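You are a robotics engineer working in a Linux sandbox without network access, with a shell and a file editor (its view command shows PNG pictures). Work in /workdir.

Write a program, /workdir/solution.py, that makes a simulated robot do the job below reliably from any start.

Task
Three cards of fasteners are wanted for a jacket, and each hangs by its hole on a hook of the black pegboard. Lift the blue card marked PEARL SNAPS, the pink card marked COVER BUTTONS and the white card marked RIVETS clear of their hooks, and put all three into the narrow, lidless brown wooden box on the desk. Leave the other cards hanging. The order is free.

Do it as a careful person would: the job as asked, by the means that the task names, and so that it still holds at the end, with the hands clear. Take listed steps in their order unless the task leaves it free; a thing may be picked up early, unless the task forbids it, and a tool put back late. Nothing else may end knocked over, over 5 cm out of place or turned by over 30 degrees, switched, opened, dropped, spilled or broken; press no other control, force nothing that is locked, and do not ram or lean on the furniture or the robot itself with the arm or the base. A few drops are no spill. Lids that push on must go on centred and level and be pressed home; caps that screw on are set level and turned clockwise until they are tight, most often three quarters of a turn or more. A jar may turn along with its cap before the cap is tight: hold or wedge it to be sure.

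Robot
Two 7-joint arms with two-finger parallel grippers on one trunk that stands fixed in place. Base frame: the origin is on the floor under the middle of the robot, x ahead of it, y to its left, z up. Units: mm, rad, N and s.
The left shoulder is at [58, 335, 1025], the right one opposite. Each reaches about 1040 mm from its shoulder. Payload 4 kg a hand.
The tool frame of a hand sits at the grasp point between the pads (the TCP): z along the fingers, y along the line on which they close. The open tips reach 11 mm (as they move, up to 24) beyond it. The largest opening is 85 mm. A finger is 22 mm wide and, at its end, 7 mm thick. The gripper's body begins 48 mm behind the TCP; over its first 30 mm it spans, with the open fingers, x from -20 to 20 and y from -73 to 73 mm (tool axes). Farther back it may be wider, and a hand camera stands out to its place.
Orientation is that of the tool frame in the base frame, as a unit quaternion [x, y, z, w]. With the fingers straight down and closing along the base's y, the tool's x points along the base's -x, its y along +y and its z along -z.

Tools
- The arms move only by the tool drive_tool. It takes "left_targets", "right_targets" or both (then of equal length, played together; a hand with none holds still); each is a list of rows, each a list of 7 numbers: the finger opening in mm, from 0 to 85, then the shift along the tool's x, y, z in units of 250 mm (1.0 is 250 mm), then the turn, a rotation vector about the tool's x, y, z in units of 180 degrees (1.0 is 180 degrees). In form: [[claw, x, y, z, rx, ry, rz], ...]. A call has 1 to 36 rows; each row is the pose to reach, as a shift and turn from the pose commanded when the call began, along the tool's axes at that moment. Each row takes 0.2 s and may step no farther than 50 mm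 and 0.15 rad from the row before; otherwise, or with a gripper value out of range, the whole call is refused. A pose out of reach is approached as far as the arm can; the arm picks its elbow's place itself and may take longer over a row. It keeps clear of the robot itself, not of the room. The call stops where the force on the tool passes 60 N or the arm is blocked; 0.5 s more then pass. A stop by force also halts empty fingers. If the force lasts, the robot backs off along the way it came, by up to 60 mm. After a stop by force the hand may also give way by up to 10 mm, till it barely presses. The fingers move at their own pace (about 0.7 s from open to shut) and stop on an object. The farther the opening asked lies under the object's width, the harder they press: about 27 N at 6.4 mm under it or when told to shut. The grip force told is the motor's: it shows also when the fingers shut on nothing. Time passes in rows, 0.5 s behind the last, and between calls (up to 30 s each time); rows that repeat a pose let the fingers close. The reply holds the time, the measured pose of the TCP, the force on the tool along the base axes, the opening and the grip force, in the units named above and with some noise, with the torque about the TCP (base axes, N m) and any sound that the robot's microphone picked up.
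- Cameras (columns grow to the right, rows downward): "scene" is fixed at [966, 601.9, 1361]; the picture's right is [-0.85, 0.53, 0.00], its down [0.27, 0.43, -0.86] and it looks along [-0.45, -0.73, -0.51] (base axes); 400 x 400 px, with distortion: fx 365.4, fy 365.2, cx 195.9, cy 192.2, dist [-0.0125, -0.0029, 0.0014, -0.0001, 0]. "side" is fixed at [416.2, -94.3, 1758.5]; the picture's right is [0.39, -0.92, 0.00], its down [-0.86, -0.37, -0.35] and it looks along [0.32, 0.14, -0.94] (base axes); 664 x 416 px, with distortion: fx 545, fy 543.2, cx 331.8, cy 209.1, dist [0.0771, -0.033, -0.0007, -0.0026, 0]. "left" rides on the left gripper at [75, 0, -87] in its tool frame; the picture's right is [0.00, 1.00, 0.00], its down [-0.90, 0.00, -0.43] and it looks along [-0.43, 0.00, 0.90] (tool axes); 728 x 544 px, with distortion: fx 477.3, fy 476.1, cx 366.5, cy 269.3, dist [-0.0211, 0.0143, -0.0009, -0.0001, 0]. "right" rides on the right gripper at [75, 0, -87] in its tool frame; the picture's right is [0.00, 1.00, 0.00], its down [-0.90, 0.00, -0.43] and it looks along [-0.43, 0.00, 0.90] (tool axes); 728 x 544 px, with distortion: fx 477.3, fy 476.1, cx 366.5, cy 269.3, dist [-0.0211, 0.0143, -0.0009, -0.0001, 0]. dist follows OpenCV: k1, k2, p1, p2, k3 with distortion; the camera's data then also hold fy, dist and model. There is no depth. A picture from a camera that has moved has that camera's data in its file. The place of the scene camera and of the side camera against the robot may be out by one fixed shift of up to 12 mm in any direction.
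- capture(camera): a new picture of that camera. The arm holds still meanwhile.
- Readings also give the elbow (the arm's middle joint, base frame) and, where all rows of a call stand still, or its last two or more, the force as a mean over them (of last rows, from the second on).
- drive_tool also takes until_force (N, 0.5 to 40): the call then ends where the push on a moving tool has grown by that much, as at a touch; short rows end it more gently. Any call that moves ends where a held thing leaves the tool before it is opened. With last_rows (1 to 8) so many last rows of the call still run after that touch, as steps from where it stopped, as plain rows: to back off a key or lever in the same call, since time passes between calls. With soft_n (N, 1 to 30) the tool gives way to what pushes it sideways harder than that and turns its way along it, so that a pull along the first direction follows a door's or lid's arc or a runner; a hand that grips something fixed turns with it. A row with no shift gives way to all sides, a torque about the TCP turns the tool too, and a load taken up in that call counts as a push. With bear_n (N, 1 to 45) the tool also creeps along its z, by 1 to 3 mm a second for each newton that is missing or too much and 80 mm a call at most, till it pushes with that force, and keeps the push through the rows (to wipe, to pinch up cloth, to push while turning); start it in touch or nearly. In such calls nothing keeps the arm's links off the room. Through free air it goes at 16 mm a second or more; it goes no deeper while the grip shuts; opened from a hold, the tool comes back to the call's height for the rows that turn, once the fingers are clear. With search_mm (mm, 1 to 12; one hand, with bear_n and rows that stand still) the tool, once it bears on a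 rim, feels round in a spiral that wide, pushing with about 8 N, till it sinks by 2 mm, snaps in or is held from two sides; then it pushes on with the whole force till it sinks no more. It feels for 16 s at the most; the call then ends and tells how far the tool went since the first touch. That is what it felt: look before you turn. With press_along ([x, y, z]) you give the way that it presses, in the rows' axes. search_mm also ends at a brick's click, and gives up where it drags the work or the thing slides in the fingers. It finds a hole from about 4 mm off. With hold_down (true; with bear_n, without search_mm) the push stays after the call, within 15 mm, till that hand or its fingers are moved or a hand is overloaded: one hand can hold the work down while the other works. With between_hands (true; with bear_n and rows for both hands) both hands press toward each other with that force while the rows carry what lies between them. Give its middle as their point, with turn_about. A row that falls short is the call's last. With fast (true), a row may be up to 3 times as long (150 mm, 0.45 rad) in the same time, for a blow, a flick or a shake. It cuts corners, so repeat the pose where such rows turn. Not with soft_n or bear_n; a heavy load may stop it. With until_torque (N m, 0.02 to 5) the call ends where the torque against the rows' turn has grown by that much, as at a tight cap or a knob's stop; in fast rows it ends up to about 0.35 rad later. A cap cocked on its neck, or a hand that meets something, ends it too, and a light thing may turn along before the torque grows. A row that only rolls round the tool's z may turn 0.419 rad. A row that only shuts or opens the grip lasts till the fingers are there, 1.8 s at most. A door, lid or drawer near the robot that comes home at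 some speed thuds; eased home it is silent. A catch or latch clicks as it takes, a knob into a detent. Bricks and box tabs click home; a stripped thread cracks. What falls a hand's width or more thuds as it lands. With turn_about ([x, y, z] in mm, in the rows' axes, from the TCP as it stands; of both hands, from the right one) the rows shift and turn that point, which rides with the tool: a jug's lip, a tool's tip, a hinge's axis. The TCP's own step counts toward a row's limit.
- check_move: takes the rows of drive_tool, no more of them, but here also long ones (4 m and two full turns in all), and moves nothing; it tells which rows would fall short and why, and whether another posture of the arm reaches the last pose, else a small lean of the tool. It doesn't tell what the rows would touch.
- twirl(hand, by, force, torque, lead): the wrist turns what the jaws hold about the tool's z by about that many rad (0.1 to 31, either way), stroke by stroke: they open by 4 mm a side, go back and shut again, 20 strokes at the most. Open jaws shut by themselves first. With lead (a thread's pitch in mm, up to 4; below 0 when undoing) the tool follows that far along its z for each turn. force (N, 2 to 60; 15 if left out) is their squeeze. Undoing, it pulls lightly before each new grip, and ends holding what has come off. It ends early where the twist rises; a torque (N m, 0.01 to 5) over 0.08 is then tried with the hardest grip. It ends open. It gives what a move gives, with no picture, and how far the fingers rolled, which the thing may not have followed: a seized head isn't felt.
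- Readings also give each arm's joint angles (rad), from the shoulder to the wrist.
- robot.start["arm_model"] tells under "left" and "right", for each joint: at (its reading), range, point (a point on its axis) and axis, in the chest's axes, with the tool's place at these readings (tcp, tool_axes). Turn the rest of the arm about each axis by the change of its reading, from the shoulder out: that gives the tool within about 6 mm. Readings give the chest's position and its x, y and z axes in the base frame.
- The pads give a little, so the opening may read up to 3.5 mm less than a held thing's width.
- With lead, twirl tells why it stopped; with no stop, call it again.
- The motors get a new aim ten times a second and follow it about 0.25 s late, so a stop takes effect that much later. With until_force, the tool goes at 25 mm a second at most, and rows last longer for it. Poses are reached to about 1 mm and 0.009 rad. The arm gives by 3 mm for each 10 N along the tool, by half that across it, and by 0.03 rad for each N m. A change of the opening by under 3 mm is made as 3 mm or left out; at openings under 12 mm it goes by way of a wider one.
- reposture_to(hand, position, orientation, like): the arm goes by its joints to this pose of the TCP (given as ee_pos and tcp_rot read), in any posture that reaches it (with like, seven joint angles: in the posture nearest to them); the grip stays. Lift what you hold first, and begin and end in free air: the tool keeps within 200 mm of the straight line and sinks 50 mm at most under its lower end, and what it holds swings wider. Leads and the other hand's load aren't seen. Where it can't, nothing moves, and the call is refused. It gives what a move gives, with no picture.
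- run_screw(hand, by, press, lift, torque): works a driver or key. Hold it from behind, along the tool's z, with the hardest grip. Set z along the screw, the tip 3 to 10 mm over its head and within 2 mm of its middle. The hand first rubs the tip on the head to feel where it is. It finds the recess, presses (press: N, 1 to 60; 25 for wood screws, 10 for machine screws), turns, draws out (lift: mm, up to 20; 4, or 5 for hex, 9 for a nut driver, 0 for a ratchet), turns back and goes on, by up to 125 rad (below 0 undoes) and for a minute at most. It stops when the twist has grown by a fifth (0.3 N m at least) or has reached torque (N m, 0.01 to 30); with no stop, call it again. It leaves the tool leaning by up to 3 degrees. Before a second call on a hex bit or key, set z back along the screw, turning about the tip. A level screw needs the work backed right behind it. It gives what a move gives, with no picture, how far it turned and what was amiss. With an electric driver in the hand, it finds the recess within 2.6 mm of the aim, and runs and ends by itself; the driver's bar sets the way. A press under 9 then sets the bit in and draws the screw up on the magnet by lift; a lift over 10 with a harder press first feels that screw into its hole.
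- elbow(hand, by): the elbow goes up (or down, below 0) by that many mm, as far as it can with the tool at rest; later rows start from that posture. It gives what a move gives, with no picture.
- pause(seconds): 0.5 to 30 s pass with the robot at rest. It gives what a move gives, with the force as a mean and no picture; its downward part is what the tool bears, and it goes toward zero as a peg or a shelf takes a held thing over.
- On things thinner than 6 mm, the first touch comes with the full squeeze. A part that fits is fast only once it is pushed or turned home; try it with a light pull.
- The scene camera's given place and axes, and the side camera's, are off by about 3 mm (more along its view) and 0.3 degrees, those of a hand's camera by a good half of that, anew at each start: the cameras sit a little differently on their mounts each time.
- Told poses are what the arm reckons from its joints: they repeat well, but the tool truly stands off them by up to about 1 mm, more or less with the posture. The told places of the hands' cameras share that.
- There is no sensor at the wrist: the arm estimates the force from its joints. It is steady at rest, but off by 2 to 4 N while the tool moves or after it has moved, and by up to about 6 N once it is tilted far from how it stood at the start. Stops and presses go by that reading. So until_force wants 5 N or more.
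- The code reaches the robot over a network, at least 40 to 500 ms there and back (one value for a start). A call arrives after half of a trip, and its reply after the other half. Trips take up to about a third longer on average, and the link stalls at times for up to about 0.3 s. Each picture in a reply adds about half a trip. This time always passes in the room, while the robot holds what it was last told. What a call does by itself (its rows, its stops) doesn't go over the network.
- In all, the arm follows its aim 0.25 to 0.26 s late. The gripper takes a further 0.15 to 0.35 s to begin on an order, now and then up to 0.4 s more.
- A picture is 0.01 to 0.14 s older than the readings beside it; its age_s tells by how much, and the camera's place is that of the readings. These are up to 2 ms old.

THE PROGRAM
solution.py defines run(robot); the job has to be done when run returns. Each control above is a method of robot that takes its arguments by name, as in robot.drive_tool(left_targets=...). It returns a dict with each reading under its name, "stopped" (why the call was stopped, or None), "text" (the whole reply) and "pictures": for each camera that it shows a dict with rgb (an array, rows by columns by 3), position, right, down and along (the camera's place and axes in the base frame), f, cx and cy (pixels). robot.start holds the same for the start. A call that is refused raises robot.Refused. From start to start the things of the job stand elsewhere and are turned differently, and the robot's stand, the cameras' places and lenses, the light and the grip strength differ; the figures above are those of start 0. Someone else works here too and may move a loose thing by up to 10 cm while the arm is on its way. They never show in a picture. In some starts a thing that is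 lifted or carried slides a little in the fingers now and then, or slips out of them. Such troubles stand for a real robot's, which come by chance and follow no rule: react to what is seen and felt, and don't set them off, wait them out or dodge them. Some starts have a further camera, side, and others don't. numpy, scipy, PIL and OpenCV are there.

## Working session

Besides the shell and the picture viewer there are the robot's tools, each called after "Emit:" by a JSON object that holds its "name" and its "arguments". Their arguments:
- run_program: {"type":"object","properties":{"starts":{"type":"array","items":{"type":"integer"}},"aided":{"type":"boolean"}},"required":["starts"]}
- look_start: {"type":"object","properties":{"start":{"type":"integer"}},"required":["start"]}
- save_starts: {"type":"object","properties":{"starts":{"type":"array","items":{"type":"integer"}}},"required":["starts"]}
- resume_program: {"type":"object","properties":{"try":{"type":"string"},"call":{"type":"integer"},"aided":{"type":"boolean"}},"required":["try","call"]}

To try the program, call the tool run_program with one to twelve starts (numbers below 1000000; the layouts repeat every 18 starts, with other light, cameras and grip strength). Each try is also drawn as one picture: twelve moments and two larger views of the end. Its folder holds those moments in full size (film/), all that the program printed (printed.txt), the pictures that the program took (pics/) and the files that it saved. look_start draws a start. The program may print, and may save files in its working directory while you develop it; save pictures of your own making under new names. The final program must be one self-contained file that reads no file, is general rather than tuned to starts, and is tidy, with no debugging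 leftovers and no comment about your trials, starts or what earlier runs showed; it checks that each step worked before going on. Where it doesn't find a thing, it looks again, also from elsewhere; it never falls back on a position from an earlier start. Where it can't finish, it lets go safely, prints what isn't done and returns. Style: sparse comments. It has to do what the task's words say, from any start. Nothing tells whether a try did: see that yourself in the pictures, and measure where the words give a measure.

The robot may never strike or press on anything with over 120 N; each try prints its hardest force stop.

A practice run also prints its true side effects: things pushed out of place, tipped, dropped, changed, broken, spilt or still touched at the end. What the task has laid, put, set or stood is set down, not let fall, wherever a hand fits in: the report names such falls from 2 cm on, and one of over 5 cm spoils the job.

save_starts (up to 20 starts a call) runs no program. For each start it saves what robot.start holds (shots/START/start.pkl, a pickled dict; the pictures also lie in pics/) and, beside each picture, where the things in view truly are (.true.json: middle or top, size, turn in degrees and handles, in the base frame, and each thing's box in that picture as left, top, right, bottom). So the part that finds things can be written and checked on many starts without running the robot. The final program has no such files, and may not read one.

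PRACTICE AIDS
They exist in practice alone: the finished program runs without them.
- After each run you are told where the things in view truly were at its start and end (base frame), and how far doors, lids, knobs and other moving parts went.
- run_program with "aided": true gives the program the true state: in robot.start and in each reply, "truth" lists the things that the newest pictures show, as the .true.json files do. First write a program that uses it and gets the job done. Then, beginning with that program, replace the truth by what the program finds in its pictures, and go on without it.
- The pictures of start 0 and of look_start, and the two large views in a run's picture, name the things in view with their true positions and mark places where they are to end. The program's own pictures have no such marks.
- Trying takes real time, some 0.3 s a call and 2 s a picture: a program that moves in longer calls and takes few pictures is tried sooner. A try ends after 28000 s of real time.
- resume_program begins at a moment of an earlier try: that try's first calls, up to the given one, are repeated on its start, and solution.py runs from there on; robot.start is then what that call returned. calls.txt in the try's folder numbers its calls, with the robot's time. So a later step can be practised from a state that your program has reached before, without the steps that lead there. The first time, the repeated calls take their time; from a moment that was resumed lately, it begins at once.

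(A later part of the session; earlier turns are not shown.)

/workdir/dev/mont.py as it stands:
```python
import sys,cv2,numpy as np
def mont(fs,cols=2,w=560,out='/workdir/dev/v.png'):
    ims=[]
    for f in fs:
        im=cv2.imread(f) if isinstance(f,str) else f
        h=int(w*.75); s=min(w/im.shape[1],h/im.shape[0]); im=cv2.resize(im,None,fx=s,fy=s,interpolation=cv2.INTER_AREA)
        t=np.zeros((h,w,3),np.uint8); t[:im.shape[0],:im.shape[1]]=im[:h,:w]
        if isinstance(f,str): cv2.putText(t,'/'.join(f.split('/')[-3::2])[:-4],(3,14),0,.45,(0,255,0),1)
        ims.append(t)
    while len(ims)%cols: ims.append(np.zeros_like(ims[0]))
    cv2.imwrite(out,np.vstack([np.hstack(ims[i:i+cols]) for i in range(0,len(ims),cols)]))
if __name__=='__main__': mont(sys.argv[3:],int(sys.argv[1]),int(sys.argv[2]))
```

Emit:
{"name": "run_program", "arguments": {"starts": [6000,6001,6002,6003,6004,6005,6006,6007,6008,6009,6010,6011]}}

```text
start 6000: the program ran to its end; ended at 205 s after 115 calls; force stops 0; side effects: none; picture: runs/047_start6000/film.png
truly, at the start (base frame, mm): notions card middle [678.0, -324.0, 1011.0], turned -135.0 degrees; carved oak box middle [739.0, -32.0, 793.0], turned 131.0 degrees; notions card middle [771.0, -220.0, 1011.0], turned -135.0 degrees; notions card middle [864.0, -115.0, 1012.0], turned -135.0 degrees; notions card middle [381.0, -621.0, 1011.0], turned -135.0 degrees; notions card middle [474.0, -517.0, 1011.0], turned -135.0 degrees; notions card middle [375.0, -616.0, 851.0], turned -135.0 degrees; paint bottle middle [552.0, -432.0, 1189.0], turned -124.0 degrees; sewing box lid middle [516.0, 290.0, 872.0], turned to -0.0 degrees (shut 0.0, open 100.0); sewing machine handwheel middle [629.0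, 318.0, 950.0], turned to 0.0 degrees (shut 0.0, open 360.0); notions card middle [468.0, -511.0, 852.0], turned -135.0 degrees; notions card middle [567.0, -412.0, 1012.0], turned -135.0 degrees; paint bottle middle [584.0, -400.0, 1195.0], turned -131.0 degrees; sunflower sewing box middle [516.0, 290.0, 810.0], turned 135.0 degrees; paint bottle middle [616.0, -368.0, 1187.0], turned -125.0 degrees; notions card middle [579.0, -423.0, 851.0], turned -135.0 degrees
truly, at the end (base frame, mm): notions card middle [737.0, -30.0, 785.0], turned -139.0 degrees; carved oak box middle [739.0, -32.0, 793.0], turned 131.0 degrees; notions card middle [741.0, -35.0, 789.0], turned -139.0 degrees; notions card middle [740.0, -33.0, 792.0], turned -139.0 degrees; paint bottle middle [771.0, -213.0, 1183.0], turned -139.0 degrees; paint bottle middle [740.0, -245.0, 1186.0], turned -143.0 degrees; sewing machine handwheel middle [629.0, 318.0, 950.0], turned to 0.0 degrees (shut 0.0, open 360.0); paint bottle middle [803.0, -181.0, 1183.0], turned -122.0 degrees; paint bottle middle [708.0, -276.0, 1186.0], turned -131.0 degrees; paint bottle middle [835.0, -149.0, 1183.0], turned -154.0 degrees; paint bottle middle [676.0, -308.0, 1179.0], turned -118.0 degrees; paint bottle middle [616.0, -368.0, 1187.0], turned -125.0 degrees; sewing box lid middle [516.0, 290.0, 872.0], turned to -0.0 degrees (shut 0.0, open 100.0); notions card middle [567.0, -412.0, 1012.0], turned -135.0 degrees; paint bottle middle [584.0, -400.0, 1195.0], turned -131.0 degrees; notions card middle [975.0, -27.0, 1011.0], turned -135.0 degrees
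truly, parts that move: sewing box lid turns from 0 (shut) to 100 (open) degrees: -0 at the start, -0 to -0 on the way, -0 at the end; sewing machine handwheel turns from 0 (shut) to 360 (open) degrees: 0 at the start, 0 to 0 on the way, 0 at the end; sewing machine stitch dial turns from 0 (shut) to 120 (open) degrees: 0 at the start, 0 to 0 on the way, 0 at the end; open carton back flap turns from 90 (shut) to -40 (open) degrees: -0 at the start, -0 to -0 on the way, -0 at the end
All three cards are in the box.

start 6001: the program ran to its end; ended at 176 s after 104 calls; force stops 0; side effects: none; picture: runs/047_start6001/film.png
truly, at the start (base frame, mm): notions card middle [607.0, -324.0, 1011.0], turned -135.0 degrees; carved oak box middle [729.0, -39.0, 793.0], turned 83.0 degrees; notions card middle [700.0, -220.0, 1011.0], turned -135.0 degrees; notions card middle [794.0, -115.0, 1012.0], turned -135.0 degrees; notions card middle [310.0, -621.0, 1011.0], turned -135.0 degrees; sewing box lid middle [445.0, 290.0, 872.0], turned to -0.0 degrees (shut 0.0, open 100.0); sewing machine handwheel middle [558.0, 318.0, 950.0], turned to 0.0 degrees (shut 0.0, open 360.0); paint bottle middle [482.0, -432.0, 1189.0], turned -124.0 degrees; notions card middle [403.0, -517.0, 1011.0], turned -135.0 degrees; paint bottle middle [513.0, -400.0, 1195.0], turned -131.0 degrees; sunflower sewing box middle [445.0, 290.0, 810.0], turned 135.0 degrees; paint bottle middle [545.0, -368.0, 1187.0], turned -125.0 degrees; notions card middle [497.0, -412.0, 1012.0], turned -135.0 degrees; sewing machine stitch dial middle [550.0, 433.0, 860.0], turned to 0.0 degrees (shut 0.0, open 120.0); notions card middle [304.0, -616.0, 851.0], turned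 -135.0 degrees; sewing machine power switch middle [535.0, 433.0, 790.0], slid to 0.0 (shut 0.0, open 20.0)
truly, at the end (base frame, mm): notions card middle [730.0, -29.0, 785.0], turned 173.0 degrees; carved oak box middle [729.0, -39.0, 793.0], turned 83.0 degrees; notions card middle [730.0, -32.0, 789.0], turned 173.0 degrees; notions card middle [730.0, -28.0, 792.0], turned 173.0 degrees; paint bottle middle [701.0, -213.0, 1183.0], turned -139.0 degrees; paint bottle middle [733.0, -181.0, 1183.0], turned -122.0 degrees; paint bottle middle [764.0, -149.0, 1183.0], turned -154.0 degrees; paint bottle middle [669.0, -245.0, 1186.0], turned -143.0 degrees; paint bottle middle [637.0, -276.0, 1186.0], turned -131.0 degrees; sewing machine handwheel middle [558.0, 318.0, 950.0], turned to 0.0 degrees (shut 0.0, open 360.0); paint bottle middle [605.0, -308.0, 1179.0], turned -118.0 degrees; notions card middle [904.0, -27.0, 1011.0], turned -135.0 degrees; paint bottle middle [545.0, -368.0, 1187.0], turned -125.0 degrees; sewing box lid middle [445.0, 290.0, 872.0], turned to -0.0 degrees (shut 0.0, open 100.0); notions card middle [497.0, -412.0, 1012.0], turned -135.0 degrees; notions card middle [898.0, -22.0, 851.0], turned -135.0 degrees
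truly, parts that move: sewing box lid turns from 0 (shut) to 100 (open) degrees: -0 at the start, -0 to -0 on the way, -0 at the end; sewing machine handwheel turns from 0 (shut) to 360 (open) degrees: 0 at the start, 0 to 0 on the way, 0 at the end; sewing machine stitch dial turns from 0 (shut) to 120 (open) degrees: 0 at the start, 0 to 0 on the way, 0 at the end; sewing machine power switch slides from 0 (shut) to 20 (open) mm: 0 at the start, 0 to 0 on the way, 0 at the end
All three cards are in the box.

start 6002: the program ran to its end; ended at 204 s after 116 calls; force stops 0; side effects: none; picture: runs/047_start6002/film.png
truly, at the start (base frame, mm): notions card middle [642.0, -360.0, 1011.0], turned -135.0 degrees; carved oak box middle [654.0, 2.0, 793.0], turned 120.0 degrees; notions card middle [736.0, -255.0, 1011.0], turned -135.0 degrees; notions card middle [829.0, -150.0, 1012.0], turned -135.0 degrees; notions card middle [345.0, -657.0, 1011.0], turned -135.0 degrees; notions card middle [439.0, -552.0, 1011.0], turned -135.0 degrees; notions card middle [340.0, -651.0, 851.0], turned -135.0 degrees; paint bottle middle [517.0, -467.0, 1189.0], turned -124.0 degrees; notions card middle [532.0, -447.0, 1012.0], turned -135.0 degrees; notions card middle [433.0, -546.0, 852.0], turned -135.0 degrees; sewing machine handwheel middle [594.0, 282.0, 950.0], turned to 0.0 degrees (shut 0.0, open 360.0); sewing box lid middle [481.0, 255.0, 872.0], turned to -0.0 degrees (shut 0.0, open 100.0); paint bottle middle [549.0, -436.0, 1195.0], turned -131.0 degrees; paint bottle middle [581.0, -404.0, 1187.0], turned -125.0 degrees; notions card middle [543.0, -459.0, 851.0], turned -135.0 degrees; sunflower sewing box middle [481.0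, 255.0, 810.0], turned 135.0 degrees
truly, at the end (base frame, mm): notions card middle [655.0, 1.0, 785.0], turned -150.0 degrees; carved oak box middle [654.0, 2.0, 793.0], turned 120.0 degrees; notions card middle [655.0, 0.0, 789.0], turned -150.0 degrees; notions card middle [656.0, -1.0, 792.0], turned -150.0 degrees; sewing machine handwheel middle [594.0, 282.0, 950.0], turned to 0.0 degrees (shut 0.0, open 360.0); paint bottle middle [736.0, -248.0, 1183.0], turned -139.0 degrees; paint bottle middle [768.0, -216.0, 1183.0], turned -122.0 degrees; paint bottle middle [704.0, -280.0, 1186.0], turned -143.0 degrees; paint bottle middle [672.0, -312.0, 1186.0], turned -131.0 degrees; paint bottle middle [800.0, -185.0, 1183.0], turned -154.0 degrees; sewing box lid middle [481.0, 255.0, 872.0], turned to -0.0 degrees (shut 0.0, open 100.0); paint bottle middle [641.0, -344.0, 1179.0], turned -118.0 degrees; sewing machine middle [739.0, 428.0, 898.0], turned -135.0 degrees; paint bottle middle [581.0, -404.0, 1187.0], turned -125.0 degrees; notions card middle [532.0, -447.0, 1012.0], turned -135.0 degrees; notions card middle [939.0, -63.0, 1011.0], turned -135.0 degrees
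truly, parts that move: sewing machine handwheel turns from 0 (shut) to 360 (open) degrees: 0 at the start, 0 to 0 on the way, 0 at the end; sewing box lid turns from 0 (shut) to 100 (open) degrees: -0 at the start, -0 to -0 on the way, -0 at the end; sewing machine stitch dial turns from 0 (shut) to 120 (open) degrees: 0 at the start, 0 to 0 on the way, 0 at the end
All three cards are in the box.

start 6003: the program ran to its end; ended at 194 s after 111 calls; force stops 0; side effects: none; picture: runs/047_start6003/film.png
truly, at the start (base frame, mm): notions card middle [678.0, -395.0, 1011.0], turned -135.0 degrees; carved oak box middle [689.0, -23.0, 793.0], turned 162.0 degrees; notions card middle [771.0, -290.0, 1011.0], turned -135.0 degrees; notions card middle [864.0, -185.0, 1012.0], turned -135.0 degrees; notions card middle [381.0, -692.0, 1011.0], turned -135.0 degrees; notions card middle [474.0, -587.0, 1011.0], turned -135.0 degrees; sewing box lid middle [516.0, 219.0, 872.0], turned to -0.0 degrees (shut 0.0, open 100.0); sewing machine handwheel middle [629.0, 247.0, 950.0], turned to 0.0 degrees (shut 0.0, open 360.0); paint bottle middle [552.0, -503.0, 1189.0], turned -124.0 degrees; sunflower sewing box middle [516.0, 219.0, 810.0], turned 135.0 degrees; paint bottle middle [584.0, -471.0, 1195.0], turned -131.0 degrees; notions card middle [567.0, -482.0, 1012.0], turned -135.0 degrees; notions card middle [375.0, -686.0, 851.0], turned -135.0 degrees; notions card middle [468.0, -581.0, 852.0], turned -135.0 degrees; sewing machine stitch dial middle [621.0, 362.0, 860.0], turned to 0.0 degrees (shut 0.0, open 120.0); paint bottle middle [616.0, -439.0, 1187.0], turned -125.0 degrees
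truly, at the end (base frame, mm): notions card middle [691.0, -23.0, 785.0], turned -108.0 degrees; carved oak box middle [689.0, -23.0, 793.0], turned 162.0 degrees; notions card middle [690.0, -23.0, 789.0], turned -108.0 degrees; notions card middle [688.0, -22.0, 792.0], turned -108.0 degrees; sewing machine handwheel middle [629.0, 247.0, 950.0], turned to 0.0 degrees (shut 0.0, open 360.0); paint bottle middle [771.0, -284.0, 1183.0], turned -139.0 degrees; paint bottle middle [803.0, -252.0, 1183.0], turned -122.0 degrees; paint bottle middle [740.0, -315.0, 1186.0], turned -143.0 degrees; paint bottle middle [835.0, -220.0, 1183.0], turned -154.0 degrees; paint bottle middle [708.0, -347.0, 1186.0], turned -131.0 degrees; sewing box lid middle [516.0, 219.0, 872.0], turned to -0.0 degrees (shut 0.0, open 100.0); sewing machine stitch dial middle [621.0, 362.0, 860.0], turned to 0.0 degrees (shut 0.0, open 120.0); paint bottle middle [676.0, -379.0, 1179.0], turned -118.0 degrees; sewing machine middle [774.0, 392.0, 898.0], turned -135.0 degrees; sunflower sewing box middle [516.0, 219.0, 810.0], turned 135.0 degrees; paint bottle middle [616.0, -439.0, 1187.0], turned -125.0 degrees
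truly, parts that move: sewing box lid turns from 0 (shut) to 100 (open) degrees: -0 at the start, -0 to -0 on the way, -0 at the end; sewing machine handwheel turns from 0 (shut) to 360 (open) degrees: 0 at the start, 0 to 0 on the way, 0 at the end; sewing machine stitch dial turns from 0 (shut) to 120 (open) degrees: 0 at the start, 0 to 0 on the way, 0 at the end; sewing machine power switch slides from 0 (shut) to 20 (open) mm: 0 at the start, 0 to 0 on the way, 0 at the end
All three cards are in the box.

start 6004: the program ran to its end; ended at 200 s after 104 calls; force stops 0; side effects: none; picture: runs/047_start6004/film.png
truly, at the start (base frame, mm): notions card middle [642.0, -360.0, 1011.0], turned -135.0 degrees; carved oak box middle [788.0, -125.0, 793.0], turned 45.0 degrees; notions card middle [736.0, -255.0, 1011.0], turned -135.0 degrees; notions card middle [829.0, -150.0, 1012.0], turned -135.0 degrees; notions card middle [345.0, -657.0, 1011.0], turned -135.0 degrees; notions card middle [439.0, -552.0, 1011.0], turned -135.0 degrees; sewing box lid middle [481.0, 255.0, 872.0], turned to -0.0 degrees (shut 0.0, open 100.0); sewing machine handwheel middle [594.0, 282.0, 950.0], turned to 0.0 degrees (shut 0.0, open 360.0); notions card middle [340.0, -651.0, 851.0], turned -135.0 degrees; paint bottle middle [517.0, -467.0, 1189.0], turned -124.0 degrees; sunflower sewing box middle [481.0, 255.0, 810.0], turned 135.0 degrees; notions card middle [433.0, -546.0, 852.0], turned -135.0 degrees; notions card middle [532.0, -447.0, 1012.0], turned -135.0 degrees; paint bottle middle [549.0, -436.0, 1195.0], turned -131.0 degrees; sewing machine stitch dial middle [585.0, 398.0, 860.0], turned to 0.0 degrees (shut 0.0,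 open 120.0); paint bottle middle [581.0, -404.0, 1187.0], turned -125.0 degrees
truly, at the end (base frame, mm): notions card middle [792.0, -121.0, 785.0], turned 135.0 degrees; carved oak box middle [788.0, -125.0, 793.0], turned 45.0 degrees; notions card middle [791.0, -123.0, 789.0], turned 135.0 degrees; notions card middle [791.0, -123.0, 792.0], turned 135.0 degrees; paint bottle middle [736.0, -248.0, 1183.0], turned -139.0 degrees; paint bottle middle [768.0, -216.0, 1183.0], turned -122.0 degrees; paint bottle middle [704.0, -280.0, 1186.0], turned -143.0 degrees; paint bottle middle [800.0, -185.0, 1183.0], turned -154.0 degrees; paint bottle middle [672.0, -312.0, 1186.0], turned -131.0 degrees; sewing machine handwheel middle [594.0, 282.0, 950.0], turned to 0.0 degrees (shut 0.0, open 360.0); paint bottle middle [641.0, -344.0, 1179.0], turned -118.0 degrees; notions card middle [939.0, -63.0, 1011.0], turned -135.0 degrees; paint bottle middle [581.0, -404.0, 1187.0], turned -125.0 degrees; notions card middle [532.0, -447.0, 1012.0], turned -135.0 degrees; sewing box lid middle [481.0, 255.0, 872.0], turned to -0.0 degrees (shut 0.0, open 100.0); paint bottle middle [549.0, -436.0, 1195.0], turned -131.0 degrees
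truly, parts that move: sewing box lid turns from 0 (shut) to 100 (open) degrees: -0 at the start, -0 to -0 on the way, -0 at the end; sewing machine handwheel turns from 0 (shut) to 360 (open) degrees: 0 at the start, 0 to 0 on the way, 0 at the end; sewing machine stitch dial turns from 0 (shut) to 120 (open) degrees: 0 at the start, 0 to 0 on the way, 0 at the end; open carton back flap turns from 90 (shut) to -40 (open) degrees: -0 at the start, -0 to -0 on the way, -0 at the end
All three cards are in the box.

start 6005: the program ran to its end; ended at 207 s after 114 calls; force stops 0; side effects: none; picture: runs/047_start6005/film.png
truly, at the start (base frame, mm): notions card middle [642.0, -360.0, 1011.0], turned -135.0 degrees; carved oak box middle [709.0, -45.0, 793.0], turned -40.0 degrees; notions card middle [736.0, -255.0, 1011.0], turned -135.0 degrees; notions card middle [829.0, -150.0, 1012.0], turned -135.0 degrees; notions card middle [345.0, -657.0, 1011.0], turned -135.0 degrees; notions card middle [439.0, -552.0, 1011.0], turned -135.0 degrees; notions card middle [340.0, -651.0, 851.0], turned -135.0 degrees; notions card middle [433.0, -546.0, 852.0], turned -135.0 degrees; notions card middle [532.0, -447.0, 1012.0], turned -135.0 degrees; sewing machine handwheel middle [594.0, 282.0, 950.0], turned to 0.0 degrees (shut 0.0, open 360.0); sewing box lid middle [481.0, 255.0, 872.0], turned to -0.0 degrees (shut 0.0, open 100.0); paint bottle middle [517.0, -467.0, 1189.0], turned -124.0 degrees; paint bottle middle [549.0, -436.0, 1195.0], turned -131.0 degrees; notions card middle [543.0, -459.0, 851.0], turned -135.0 degrees; sunflower sewing box middle [481.0, 255.0, 810.0], turned 135.0 degrees; paint bottle middle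 [581.0, -404.0, 1187.0], turned -125.0 degrees
truly, at the end (base frame, mm): notions card middle [705.0, -42.0, 785.0], turned -129.0 degrees; carved oak box middle [708.0, -45.0, 793.0], turned -39.0 degrees; notions card middle [705.0, -43.0, 789.0], turned -129.0 degrees; notions card middle [704.0, -42.0, 792.0], turned -129.0 degrees; sewing machine handwheel middle [594.0, 282.0, 950.0], turned to 0.0 degrees (shut 0.0, open 360.0); paint bottle middle [736.0, -248.0, 1183.0], turned -139.0 degrees; paint bottle middle [768.0, -216.0, 1183.0], turned -122.0 degrees; paint bottle middle [704.0, -280.0, 1186.0], turned -143.0 degrees; paint bottle middle [800.0, -185.0, 1183.0], turned -154.0 degrees; paint bottle middle [672.0, -312.0, 1186.0], turned -131.0 degrees; paint bottle middle [641.0, -344.0, 1179.0], turned -118.0 degrees; sewing box lid middle [481.0, 255.0, 872.0], turned to -0.0 degrees (shut 0.0, open 100.0); paint bottle middle [581.0, -404.0, 1187.0], turned -125.0 degrees; notions card middle [939.0, -63.0, 1011.0], turned -135.0 degrees; notions card middle [532.0, -447.0, 1012.0], turned -135.0 degrees; sewing machine middle [739.0, 428.0, 898.0], turned -135.0 degrees
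truly, parts that move: sewing machine handwheel turns from 0 (shut) to 360 (open) degrees: 0 at the start, 0 to 0 on the way, 0 at the end; sewing box lid turns from 0 (shut) to 100 (open) degrees: -0 at the start, -0 to -0 on the way, -0 at the end; sewing machine stitch dial turns from 0 (shut) to 120 (open) degrees: 0 at the start, 0 to 0 on the way, 0 at the end
All three cards are in the box.

start 6006: the program ran to its end; ended at 184 s after 105 calls; force stops 0; side effects: none; picture: runs/047_start6006/film.png
truly, at the start (base frame, mm): notions card middle [642.0, -360.0, 1011.0], turned -135.0 degrees; carved oak box middle [733.0, -40.0, 793.0], turned -159.0 degrees; notions card middle [736.0, -255.0, 1011.0], turned -135.0 degrees; notions card middle [829.0, -150.0, 1012.0], turned -135.0 degrees; notions card middle [345.0, -657.0, 1011.0], turned -135.0 degrees; notions card middle [439.0, -552.0, 1011.0], turned -135.0 degrees; paint bottle middle [517.0, -467.0, 1189.0], turned -124.0 degrees; sewing machine handwheel middle [594.0, 282.0, 950.0], turned to 0.0 degrees (shut 0.0, open 360.0); sewing box lid middle [481.0, 255.0, 872.0], turned to -0.0 degrees (shut 0.0, open 100.0); paint bottle middle [549.0, -436.0, 1195.0], turned -131.0 degrees; notions card middle [340.0, -651.0, 851.0], turned -135.0 degrees; notions card middle [532.0, -447.0, 1012.0], turned -135.0 degrees; notions card middle [433.0, -546.0, 852.0], turned -135.0 degrees; sunflower sewing box middle [481.0, 255.0, 810.0], turned 135.0 degrees; paint bottle middle [581.0, -404.0, 1187.0], turned -125.0 degrees; sewing machine stitch dial middle [585.0, 398.0, 860.0], turned to 0.0 degrees (shut 0.0, open 120.0)
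truly, at the end (base frame, mm): notions card middle [737.0, -38.0, 785.0], turned 111.0 degrees; carved oak box middle [733.0, -40.0, 793.0], turned -159.0 degrees; notions card middle [736.0, -38.0, 789.0], turned 111.0 degrees; notions card middle [735.0, -39.0, 792.0], turned 111.0 degrees; paint bottle middle [768.0, -216.0, 1183.0], turned -122.0 degrees; sewing machine handwheel middle [594.0, 282.0, 950.0], turned to 0.0 degrees (shut 0.0, open 360.0); paint bottle middle [736.0, -248.0, 1183.0], turned -139.0 degrees; paint bottle middle [800.0, -185.0, 1183.0], turned -154.0 degrees; paint bottle middle [704.0, -280.0, 1186.0], turned -143.0 degrees; paint bottle middle [672.0, -312.0, 1186.0], turned -131.0 degrees; paint bottle middle [641.0, -344.0, 1179.0], turned -118.0 degrees; notions card middle [939.0, -63.0, 1011.0], turned -135.0 degrees; sewing box lid middle [481.0, 255.0, 872.0], turned to -0.0 degrees (shut 0.0, open 100.0); paint bottle middle [581.0, -404.0, 1187.0], turned -125.0 degrees; sewing machine middle [739.0, 428.0, 898.0], turned -135.0 degrees; notions card middle [532.0, -447.0, 1012.0], turned -135.0 degrees
truly, parts that move: sewing machine handwheel turns from 0 (shut) to 360 (open) degrees: 0 at the start, 0 to 0 on the way, 0 at the end; sewing box lid turns from 0 (shut) to 100 (open) degrees: -0 at the start, -0 to -0 on the way, -0 at the end; sewing machine stitch dial turns from 0 (shut) to 120 (open) degrees: 0 at the start, 0 to 0 on the way, 0 at the end; open carton back flap turns from 90 (shut) to -40 (open) degrees: -0 at the start, -0 to -0 on the way, -0 at the end
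All three cards are in the box.

start 6007: the program ran to its end; ended at 186 s after 113 calls; force stops 0; side effects: none; picture: runs/047_start6007/film.png
truly, at the start (base frame, mm): notions card middle [713.0, -360.0, 1011.0], turned -135.0 degrees; carved oak box middle [754.0, 39.0, 793.0], turned 102.0 degrees; notions card middle [806.0, -255.0, 1011.0], turned -135.0 degrees; notions card middle [900.0, -150.0, 1012.0], turned -135.0 degrees; sewing box lid middle [552.0, 255.0, 872.0], turned to -0.0 degrees (shut 0.0, open 100.0); sewing machine handwheel middle [664.0, 282.0, 950.0], turned to 0.0 degrees (shut 0.0, open 360.0); sunflower sewing box middle [552.0, 255.0, 810.0], turned 135.0 degrees; sewing machine stitch dial middle [656.0, 398.0, 860.0], turned to 0.0 degrees (shut 0.0, open 120.0); sewing machine power switch middle [641.0, 398.0, 790.0], slid to 0.0 (shut 0.0, open 20.0); notions card middle [603.0, -447.0, 1012.0], turned -135.0 degrees; paint bottle middle [711.0, -344.0, 1179.0], turned -118.0 degrees; paint bottle middle [651.0, -404.0, 1187.0], turned -125.0 degrees; paint bottle middle [743.0, -312.0, 1186.0], turned -131.0 degrees; paint bottle middle [619.0, -436.0, 1195.0], turned -131.0 degrees; paint bottle middle [775.0, -280.0, 1186.0], turned -143.0 degrees; sewing machine middle [810.0, 428.0, 898.0], turned -135.0 degrees
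truly, at the end (base frame, mm): notions card middle [754.0, 41.0, 785.0], turned -168.0 degrees; carved oak box middle [754.0, 39.0, 793.0], turned 102.0 degrees; notions card middle [754.0, 39.0, 789.0], turned -168.0 degrees; notions card middle [754.0, 39.0, 792.0], turned -168.0 degrees; sewing machine handwheel middle [664.0, 282.0, 950.0], turned to 0.0 degrees (shut 0.0, open 360.0); paint bottle middle [839.0, -216.0, 1183.0], turned -122.0 degrees; paint bottle middle [807.0, -248.0, 1183.0], turned -139.0 degrees; paint bottle middle [870.0, -185.0, 1183.0], turned -154.0 degrees; sewing box lid middle [552.0, 255.0, 872.0], turned to -0.0 degrees (shut 0.0, open 100.0); paint bottle middle [775.0, -280.0, 1186.0], turned -143.0 degrees; paint bottle middle [743.0, -312.0, 1186.0], turned -131.0 degrees; sewing machine stitch dial middle [656.0, 398.0, 860.0], turned to 0.0 degrees (shut 0.0, open 120.0); paint bottle middle [711.0, -344.0, 1179.0], turned -118.0 degrees; notions card middle [1010.0, -63.0, 1011.0], turned -135.0 degrees; sunflower sewing box middle [552.0, 255.0, 810.0], turned 135.0 degrees; sewing machine cord middle [894.0, 103.0, 769.0]
truly, parts that move: sewing box lid turns from 0 (shut) to 100 (open) degrees: -0 at the start, -0 to -0 on the way, -0 at the end; sewing machine handwheel turns from 0 (shut) to 360 (open) degrees: 0 at the start, 0 to 0 on the way, 0 at the end; sewing machine stitch dial turns from 0 (shut) to 120 (open) degrees: 0 at the start, 0 to 0 on the way, 0 at the end; sewing machine power switch slides from 0 (shut) to 20 (open) mm: 0 at the start, 0 to 0 on the way, 0 at the end; open carton back flap turns from 90 (shut) to -40 (open) degrees: -0 at the start, -0 to -0 on the way, -0 at the end
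All three cards are in the box.

start 6008: the program ran to its end; ended at 202 s after 117 calls; force stops 0; side effects: none; picture: runs/047_start6008/film.png
truly, at the start (base frame, mm): notions card middle [678.0, -395.0, 1011.0], turned -135.0 degrees; carved oak box middle [721.0, -57.0, 793.0], turned -72.0 degrees; notions card middle [771.0, -290.0, 1011.0], turned -135.0 degrees; notions card middle [864.0, -185.0, 1012.0], turned -135.0 degrees; notions card middle [381.0, -692.0, 1011.0], turned -135.0 degrees; notions card middle [474.0, -587.0, 1011.0], turned -135.0 degrees; notions card middle [375.0, -686.0, 851.0], turned -135.0 degrees; sewing box lid middle [516.0, 219.0, 872.0], turned to -0.0 degrees (shut 0.0, open 100.0); notions card middle [468.0, -581.0, 852.0], turned -135.0 degrees; sewing machine handwheel middle [629.0, 247.0, 950.0], turned to 0.0 degrees (shut 0.0, open 360.0); notions card middle [567.0, -482.0, 1012.0], turned -135.0 degrees; paint bottle middle [552.0, -503.0, 1189.0], turned -124.0 degrees; sunflower sewing box middle [516.0, 219.0, 810.0], turned 135.0 degrees; paint bottle middle [584.0, -471.0, 1195.0], turned -131.0 degrees; notions card middle [579.0, -494.0, 851.0], turned -135.0 degrees; paint bottle middle [616.0, -439.0, 1187.0], turned -125.0 degrees
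truly, at the end (base frame, mm): notions card middle [720.0, -56.0, 785.0], turned -162.0 degrees; carved oak box middle [720.0, -57.0, 793.0], turned -72.0 degrees; notions card middle [720.0, -54.0, 789.0], turned -162.0 degrees; notions card middle [719.0, -53.0, 792.0], turned -162.0 degrees; sewing machine handwheel middle [629.0, 247.0, 950.0], turned to 0.0 degrees (shut 0.0, open 360.0); paint bottle middle [771.0, -284.0, 1183.0], turned -139.0 degrees; paint bottle middle [803.0, -252.0, 1183.0], turned -122.0 degrees; paint bottle middle [740.0, -315.0, 1186.0], turned -143.0 degrees; paint bottle middle [835.0, -220.0, 1183.0], turned -154.0 degrees; paint bottle middle [708.0, -347.0, 1186.0], turned -131.0 degrees; paint bottle middle [676.0, -379.0, 1179.0], turned -118.0 degrees; sewing box lid middle [516.0, 219.0, 872.0], turned to -0.0 degrees (shut 0.0, open 100.0); paint bottle middle [616.0, -439.0, 1187.0], turned -125.0 degrees; notions card middle [975.0, -98.0, 1011.0], turned -135.0 degrees; sewing machine middle [774.0, 392.0, 898.0], turned -135.0 degrees; notions card middle [567.0, -482.0, 1012.0], turned -135.0 degrees
truly, parts that move: sewing box lid turns from 0 (shut) to 100 (open) degrees: -0 at the start, -0 to -0 on the way, -0 at the end; sewing machine handwheel turns from 0 (shut) to 360 (open) degrees: 0 at the start, 0 to 0 on the way, 0 at the end; sewing machine stitch dial turns from 0 (shut) to 120 (open) degrees: 0 at the start, 0 to 0 on the way, 0 at the end
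All three cards are in the box.

start 6009: the program ran to its end; ended at 178 s after 104 calls; force stops 0; side effects: none; picture: runs/047_start6009/film.png
truly, at the start (base frame, mm): notions card middle [642.0, -360.0, 1011.0], turned -135.0 degrees; carved oak box middle [746.0, -42.0, 793.0], turned -176.0 degrees; notions card middle [736.0, -255.0, 1011.0], turned -135.0 degrees; notions card middle [829.0, -150.0, 1012.0], turned -135.0 degrees; notions card middle [345.0, -657.0, 1011.0], turned -135.0 degrees; notions card middle [439.0, -552.0, 1011.0], turned -135.0 degrees; notions card middle [340.0, -651.0, 851.0], turned -135.0 degrees; sewing box lid middle [481.0, 255.0, 872.0], turned to -0.0 degrees (shut 0.0, open 100.0); sewing machine handwheel middle [594.0, 282.0, 950.0], turned to 0.0 degrees (shut 0.0, open 360.0); notions card middle [433.0, -546.0, 852.0], turned -135.0 degrees; paint bottle middle [517.0, -467.0, 1189.0], turned -124.0 degrees; notions card middle [532.0, -447.0, 1012.0], turned -135.0 degrees; paint bottle middle [549.0, -436.0, 1195.0], turned -131.0 degrees; sunflower sewing box middle [481.0, 255.0, 810.0], turned 135.0 degrees; notions card middle [543.0, -459.0, 851.0], turned -135.0 degrees; paint bottle middle [581.0, -404.0, 1187.0], turned -125.0 degrees
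truly, at the end (base frame, mm): notions card middle [747.0, -42.0, 785.0], turned 94.0 degrees; carved oak box middle [746.0, -42.0, 793.0], turned -176.0 degrees; notions card middle [744.0, -42.0, 789.0], turned 94.0 degrees; notions card middle [745.0, -42.0, 792.0], turned 94.0 degrees; paint bottle middle [768.0, -216.0, 1183.0], turned -122.0 degrees; paint bottle middle [736.0, -248.0, 1183.0], turned -139.0 degrees; paint bottle middle [800.0, -185.0, 1183.0], turned -154.0 degrees; sewing machine handwheel middle [594.0, 282.0, 950.0], turned to 0.0 degrees (shut 0.0, open 360.0); paint bottle middle [704.0, -280.0, 1186.0], turned -143.0 degrees; paint bottle middle [672.0, -312.0, 1186.0], turned -131.0 degrees; paint bottle middle [641.0, -344.0, 1179.0], turned -118.0 degrees; notions card middle [939.0, -63.0, 1011.0], turned -135.0 degrees; sewing box lid middle [481.0, 255.0, 872.0], turned to -0.0 degrees (shut 0.0, open 100.0); paint bottle middle [581.0, -404.0, 1187.0], turned -125.0 degrees; notions card middle [934.0, -57.0, 851.0], turned -135.0 degrees; sewing machine middle [739.0, 428.0, 898.0], turned -135.0 degrees
truly, parts that move: sewing box lid turns from 0 (shut) to 100 (open) degrees: -0 at the start, -0 to -0 on the way, -0 at the end; sewing machine handwheel turns from 0 (shut) to 360 (open) degrees: 0 at the start, 0 to 0 on the way, 0 at the end; sewing machine stitch dial turns from 0 (shut) to 120 (open) degrees: 0 at the start, 0 to 0 on the way, 0 at the end
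All three cards are in the box.

start 6010: the program ran to its end; ended at 198 s after 110 calls; force stops 0; side effects: none; picture: runs/047_start6010/film.png
truly, at the start (base frame, mm): notions card middle [678.0, -324.0, 1011.0], turned -135.0 degrees; carved oak box middle [764.0, -10.0, 793.0], turned -19.0 degrees; notions card middle [771.0, -220.0, 1011.0], turned -135.0 degrees; notions card middle [864.0, -115.0, 1012.0], turned -135.0 degrees; notions card middle [381.0, -621.0, 1011.0], turned -135.0 degrees; notions card middle [474.0, -517.0, 1011.0], turned -135.0 degrees; sewing machine handwheel middle [629.0, 318.0, 950.0], turned to 0.0 degrees (shut 0.0, open 360.0); sewing box lid middle [516.0, 290.0, 872.0], turned to -0.0 degrees (shut 0.0, open 100.0); notions card middle [375.0, -616.0, 851.0], turned -135.0 degrees; sunflower sewing box middle [516.0, 290.0, 810.0], turned 135.0 degrees; notions card middle [468.0, -511.0, 852.0], turned -135.0 degrees; paint bottle middle [552.0, -432.0, 1189.0], turned -124.0 degrees; notions card middle [567.0, -412.0, 1012.0], turned -135.0 degrees; sewing machine stitch dial middle [621.0, 433.0, 860.0], turned to 0.0 degrees (shut 0.0, open 120.0); paint bottle middle [584.0, -400.0, 1195.0], turned -131.0 degrees; sewing machine power switch middle [606.0, 433.0, 790.0], slid to 0.0 (shut 0.0, open 20.0)
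truly, at the end (base frame, mm): notions card middle [759.0, -8.0, 785.0], turned -109.0 degrees; carved oak box middle [764.0, -10.0, 793.0], turned -19.0 degrees; notions card middle [761.0, -9.0, 789.0], turned -109.0 degrees; notions card middle [761.0, -9.0, 792.0], turned -109.0 degrees; paint bottle middle [771.0, -213.0, 1183.0], turned -139.0 degrees; paint bottle middle [803.0, -181.0, 1183.0], turned -122.0 degrees; sewing machine handwheel middle [629.0, 318.0, 950.0], turned to 0.0 degrees (shut 0.0, open 360.0); paint bottle middle [740.0, -245.0, 1186.0], turned -143.0 degrees; paint bottle middle [835.0, -149.0, 1183.0], turned -154.0 degrees; paint bottle middle [708.0, -276.0, 1186.0], turned -131.0 degrees; paint bottle middle [676.0, -308.0, 1179.0], turned -118.0 degrees; sewing box lid middle [516.0, 290.0, 872.0], turned to -0.0 degrees (shut 0.0, open 100.0); notions card middle [975.0, -27.0, 1011.0], turned -135.0 degrees; paint bottle middle [616.0, -368.0, 1187.0], turned -125.0 degrees; notions card middle [567.0, -412.0, 1012.0], turned -135.0 degrees; notions card middle [969.0, -22.0, 851.0], turned -135.0 degrees
truly, parts that move: sewing machine handwheel turns from 0 (shut) to 360 (open) degrees: 0 at the start, 0 to 0 on the way, 0 at the end; sewing box lid turns from 0 (shut) to 100 (open) degrees: -0 at the start, -0 to -0 on the way, -0 at the end; sewing machine stitch dial turns from 0 (shut) to 120 (open) degrees: 0 at the start, 0 to 0 on the way, 0 at the end; sewing machine power switch slides from 0 (shut) to 20 (open) mm: 0 at the start, 0 to 0 on the way, 0 at the end; open carton back flap turns from 90 (shut) to -40 (open) degrees: -0 at the start, -0 to -0 on the way, -0 at the end
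All three cards are in the box.

start 6011: the program ran to its end; ended at 219 s after 114 calls; force stops 0; side effects: none; picture: runs/047_start6011/film.png
truly, at the start (base frame, mm): notions card middle [607.0, -324.0, 1011.0], turned -135.0 degrees; carved oak box middle [723.0, -35.0, 793.0], turned 112.0 degrees; notions card middle [700.0, -220.0, 1011.0], turned -135.0 degrees; notions card middle [794.0, -115.0, 1012.0], turned -135.0 degrees; notions card middle [310.0, -621.0, 1011.0], turned -135.0 degrees; notions card middle [403.0, -517.0, 1011.0], turned -135.0 degrees; paint bottle middle [482.0, -432.0, 1189.0], turned -124.0 degrees; notions card middle [304.0, -616.0, 851.0], turned -135.0 degrees; sewing machine handwheel middle [558.0, 318.0, 950.0], turned to 0.0 degrees (shut 0.0, open 360.0); sewing box lid middle [445.0, 290.0, 872.0], turned to -0.0 degrees (shut 0.0, open 100.0); notions card middle [497.0, -412.0, 1012.0], turned -135.0 degrees; notions card middle [398.0, -511.0, 852.0], turned -135.0 degrees; paint bottle middle [513.0, -400.0, 1195.0], turned -131.0 degrees; paint bottle middle [545.0, -368.0, 1187.0], turned -125.0 degrees; sunflower sewing box middle [445.0, 290.0, 810.0], turned 135.0 degrees; notions card middle [508.0, -423.0, 851.0], turned -135.0 degrees
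truly, at the end (base frame, mm): notions card middle [723.0, -34.0, 785.0], turned -158.0 degrees; carved oak box middle [723.0, -35.0, 793.0], turned 112.0 degrees; notions card middle [723.0, -34.0, 789.0], turned -158.0 degrees; notions card middle [723.0, -34.0, 792.0], turned -158.0 degrees; paint bottle middle [701.0, -213.0, 1183.0], turned -139.0 degrees; paint bottle middle [733.0, -181.0, 1183.0], turned -122.0 degrees; paint bottle middle [764.0, -149.0, 1183.0], turned -154.0 degrees; paint bottle middle [669.0, -245.0, 1186.0], turned -143.0 degrees; paint bottle middle [637.0, -276.0, 1186.0], turned -131.0 degrees; paint bottle middle [605.0, -308.0, 1179.0], turned -118.0 degrees; notions card middle [904.0, -27.0, 1011.0], turned -135.0 degrees; paint bottle middle [545.0, -368.0, 1187.0], turned -125.0 degrees; sewing box lid middle [445.0, 290.0, 872.0], turned to -0.0 degrees (shut 0.0, open 100.0); notions card middle [497.0, -412.0, 1012.0], turned -135.0 degrees; notions card middle [898.0, -22.0, 851.0], turned -135.0 degrees; sewing machine stitch dial middle [550.0, 433.0, 860.0], turned to 0.0 degrees (shut 0.0, open 120.0)
truly, parts that move: sewing machine handwheel turns from 0 (shut) to 360 (open) degrees: 0 at the start, 0 to 0 on the way, 0 at the end; sewing box lid turns from 0 (shut) to 100 (open) degrees: -0 at the start, -0 to -0 on the way, -0 at the end; sewing machine stitch dial turns from 0 (shut) to 120 (open) degrees: 0 at the start, 0 to 0 on the way, 0 at the end
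All three cards are in the box.
```

```bash
cd /workdir && cmp solution.py dev/solution_047.py && echo same && ls -d runs/047_start60* && files=$(for d in runs/047_start60*; do ls $d/pics/*_right.png | tail -1; done) && echo $files && python3 dev/mont.py 4 400 $files && ls runs/047_start6000
```

```text
same
runs/047_start6000
runs/047_start6001
runs/047_start6002
runs/047_start6003
runs/047_start6004
runs/047_start6005
runs/047_start6006
runs/047_start6007
runs/047_start6008
runs/047_start6009
runs/047_start6010
runs/047_start6011
runs/047_start6000/pics/143_right.png runs/047_start6001/pics/129_right.png runs/047_start6002/pics/144_right.png runs/047_start6003/pics/139_right.png runs/047_start6004/pics/130_right.png runs/047_start6005/pics/142_right.png runs/047_start6006/pics/132_right.png runs/047_start6007/pics/139_right.png runs/047_start6008/pics/145_right.png runs/047_start6009/pics/130_right.png runs/047_start6010/pics/136_right.png runs/047_start6011/pics/142_right.png
calls.txt
film
film.png
pics
printed.txt
solution.py
```

View /workdir/dev/v.png

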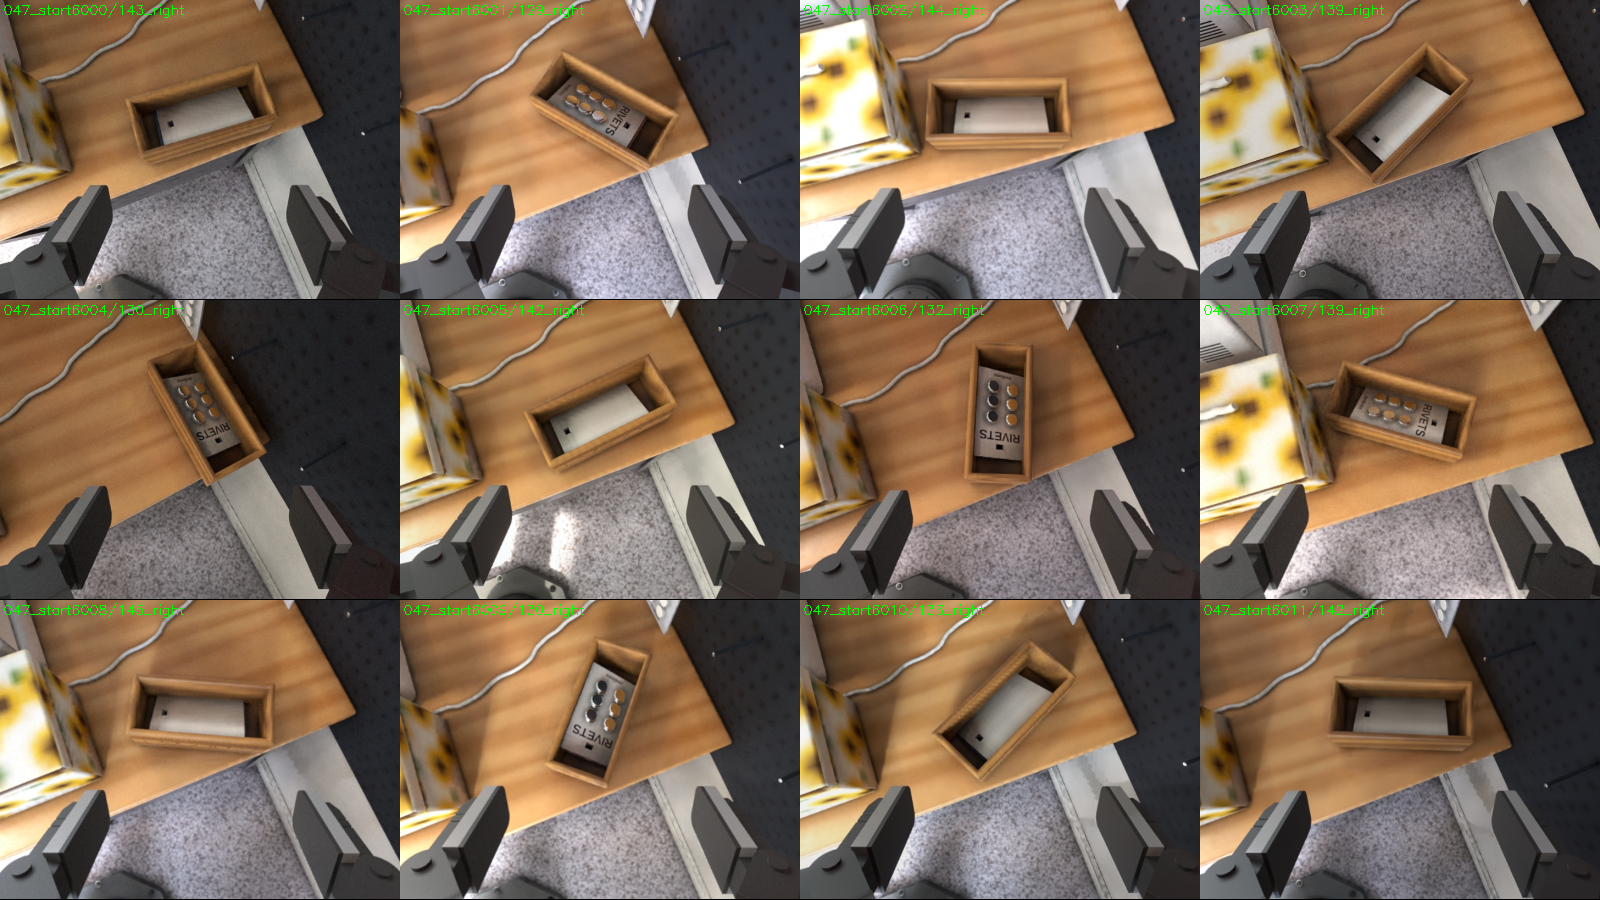

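```bash
cd /workdir && for d in runs/047_start60*; do echo "== $d"; cat $d/printed.txt | cut -c1-200 | head -20; grep -ci -E "slip|slid|thud|left the tool|leaves" $d/calls.txt; done; python3 -m py_compile solution.py && echo compiles
```

```text
== runs/047_start6000
All three cards are in the box.
0
== runs/047_start6001
All three cards are in the box.
0
== runs/047_start6002
All three cards are in the box.
0
== runs/047_start6003
All three cards are in the box.
0
== runs/047_start6004
All three cards are in the box.
0
== runs/047_start6005
All three cards are in the box.
0
== runs/047_start6006
All three cards are in the box.
0
== runs/047_start6007
All three cards are in the box.
0
== runs/047_start6008
All three cards are in the box.
0
== runs/047_start6009
All three cards are in the box.
0
== runs/047_start6010
All three cards are in the box.
0
== runs/047_start6011
All three cards are in the box.
0
compiles
```

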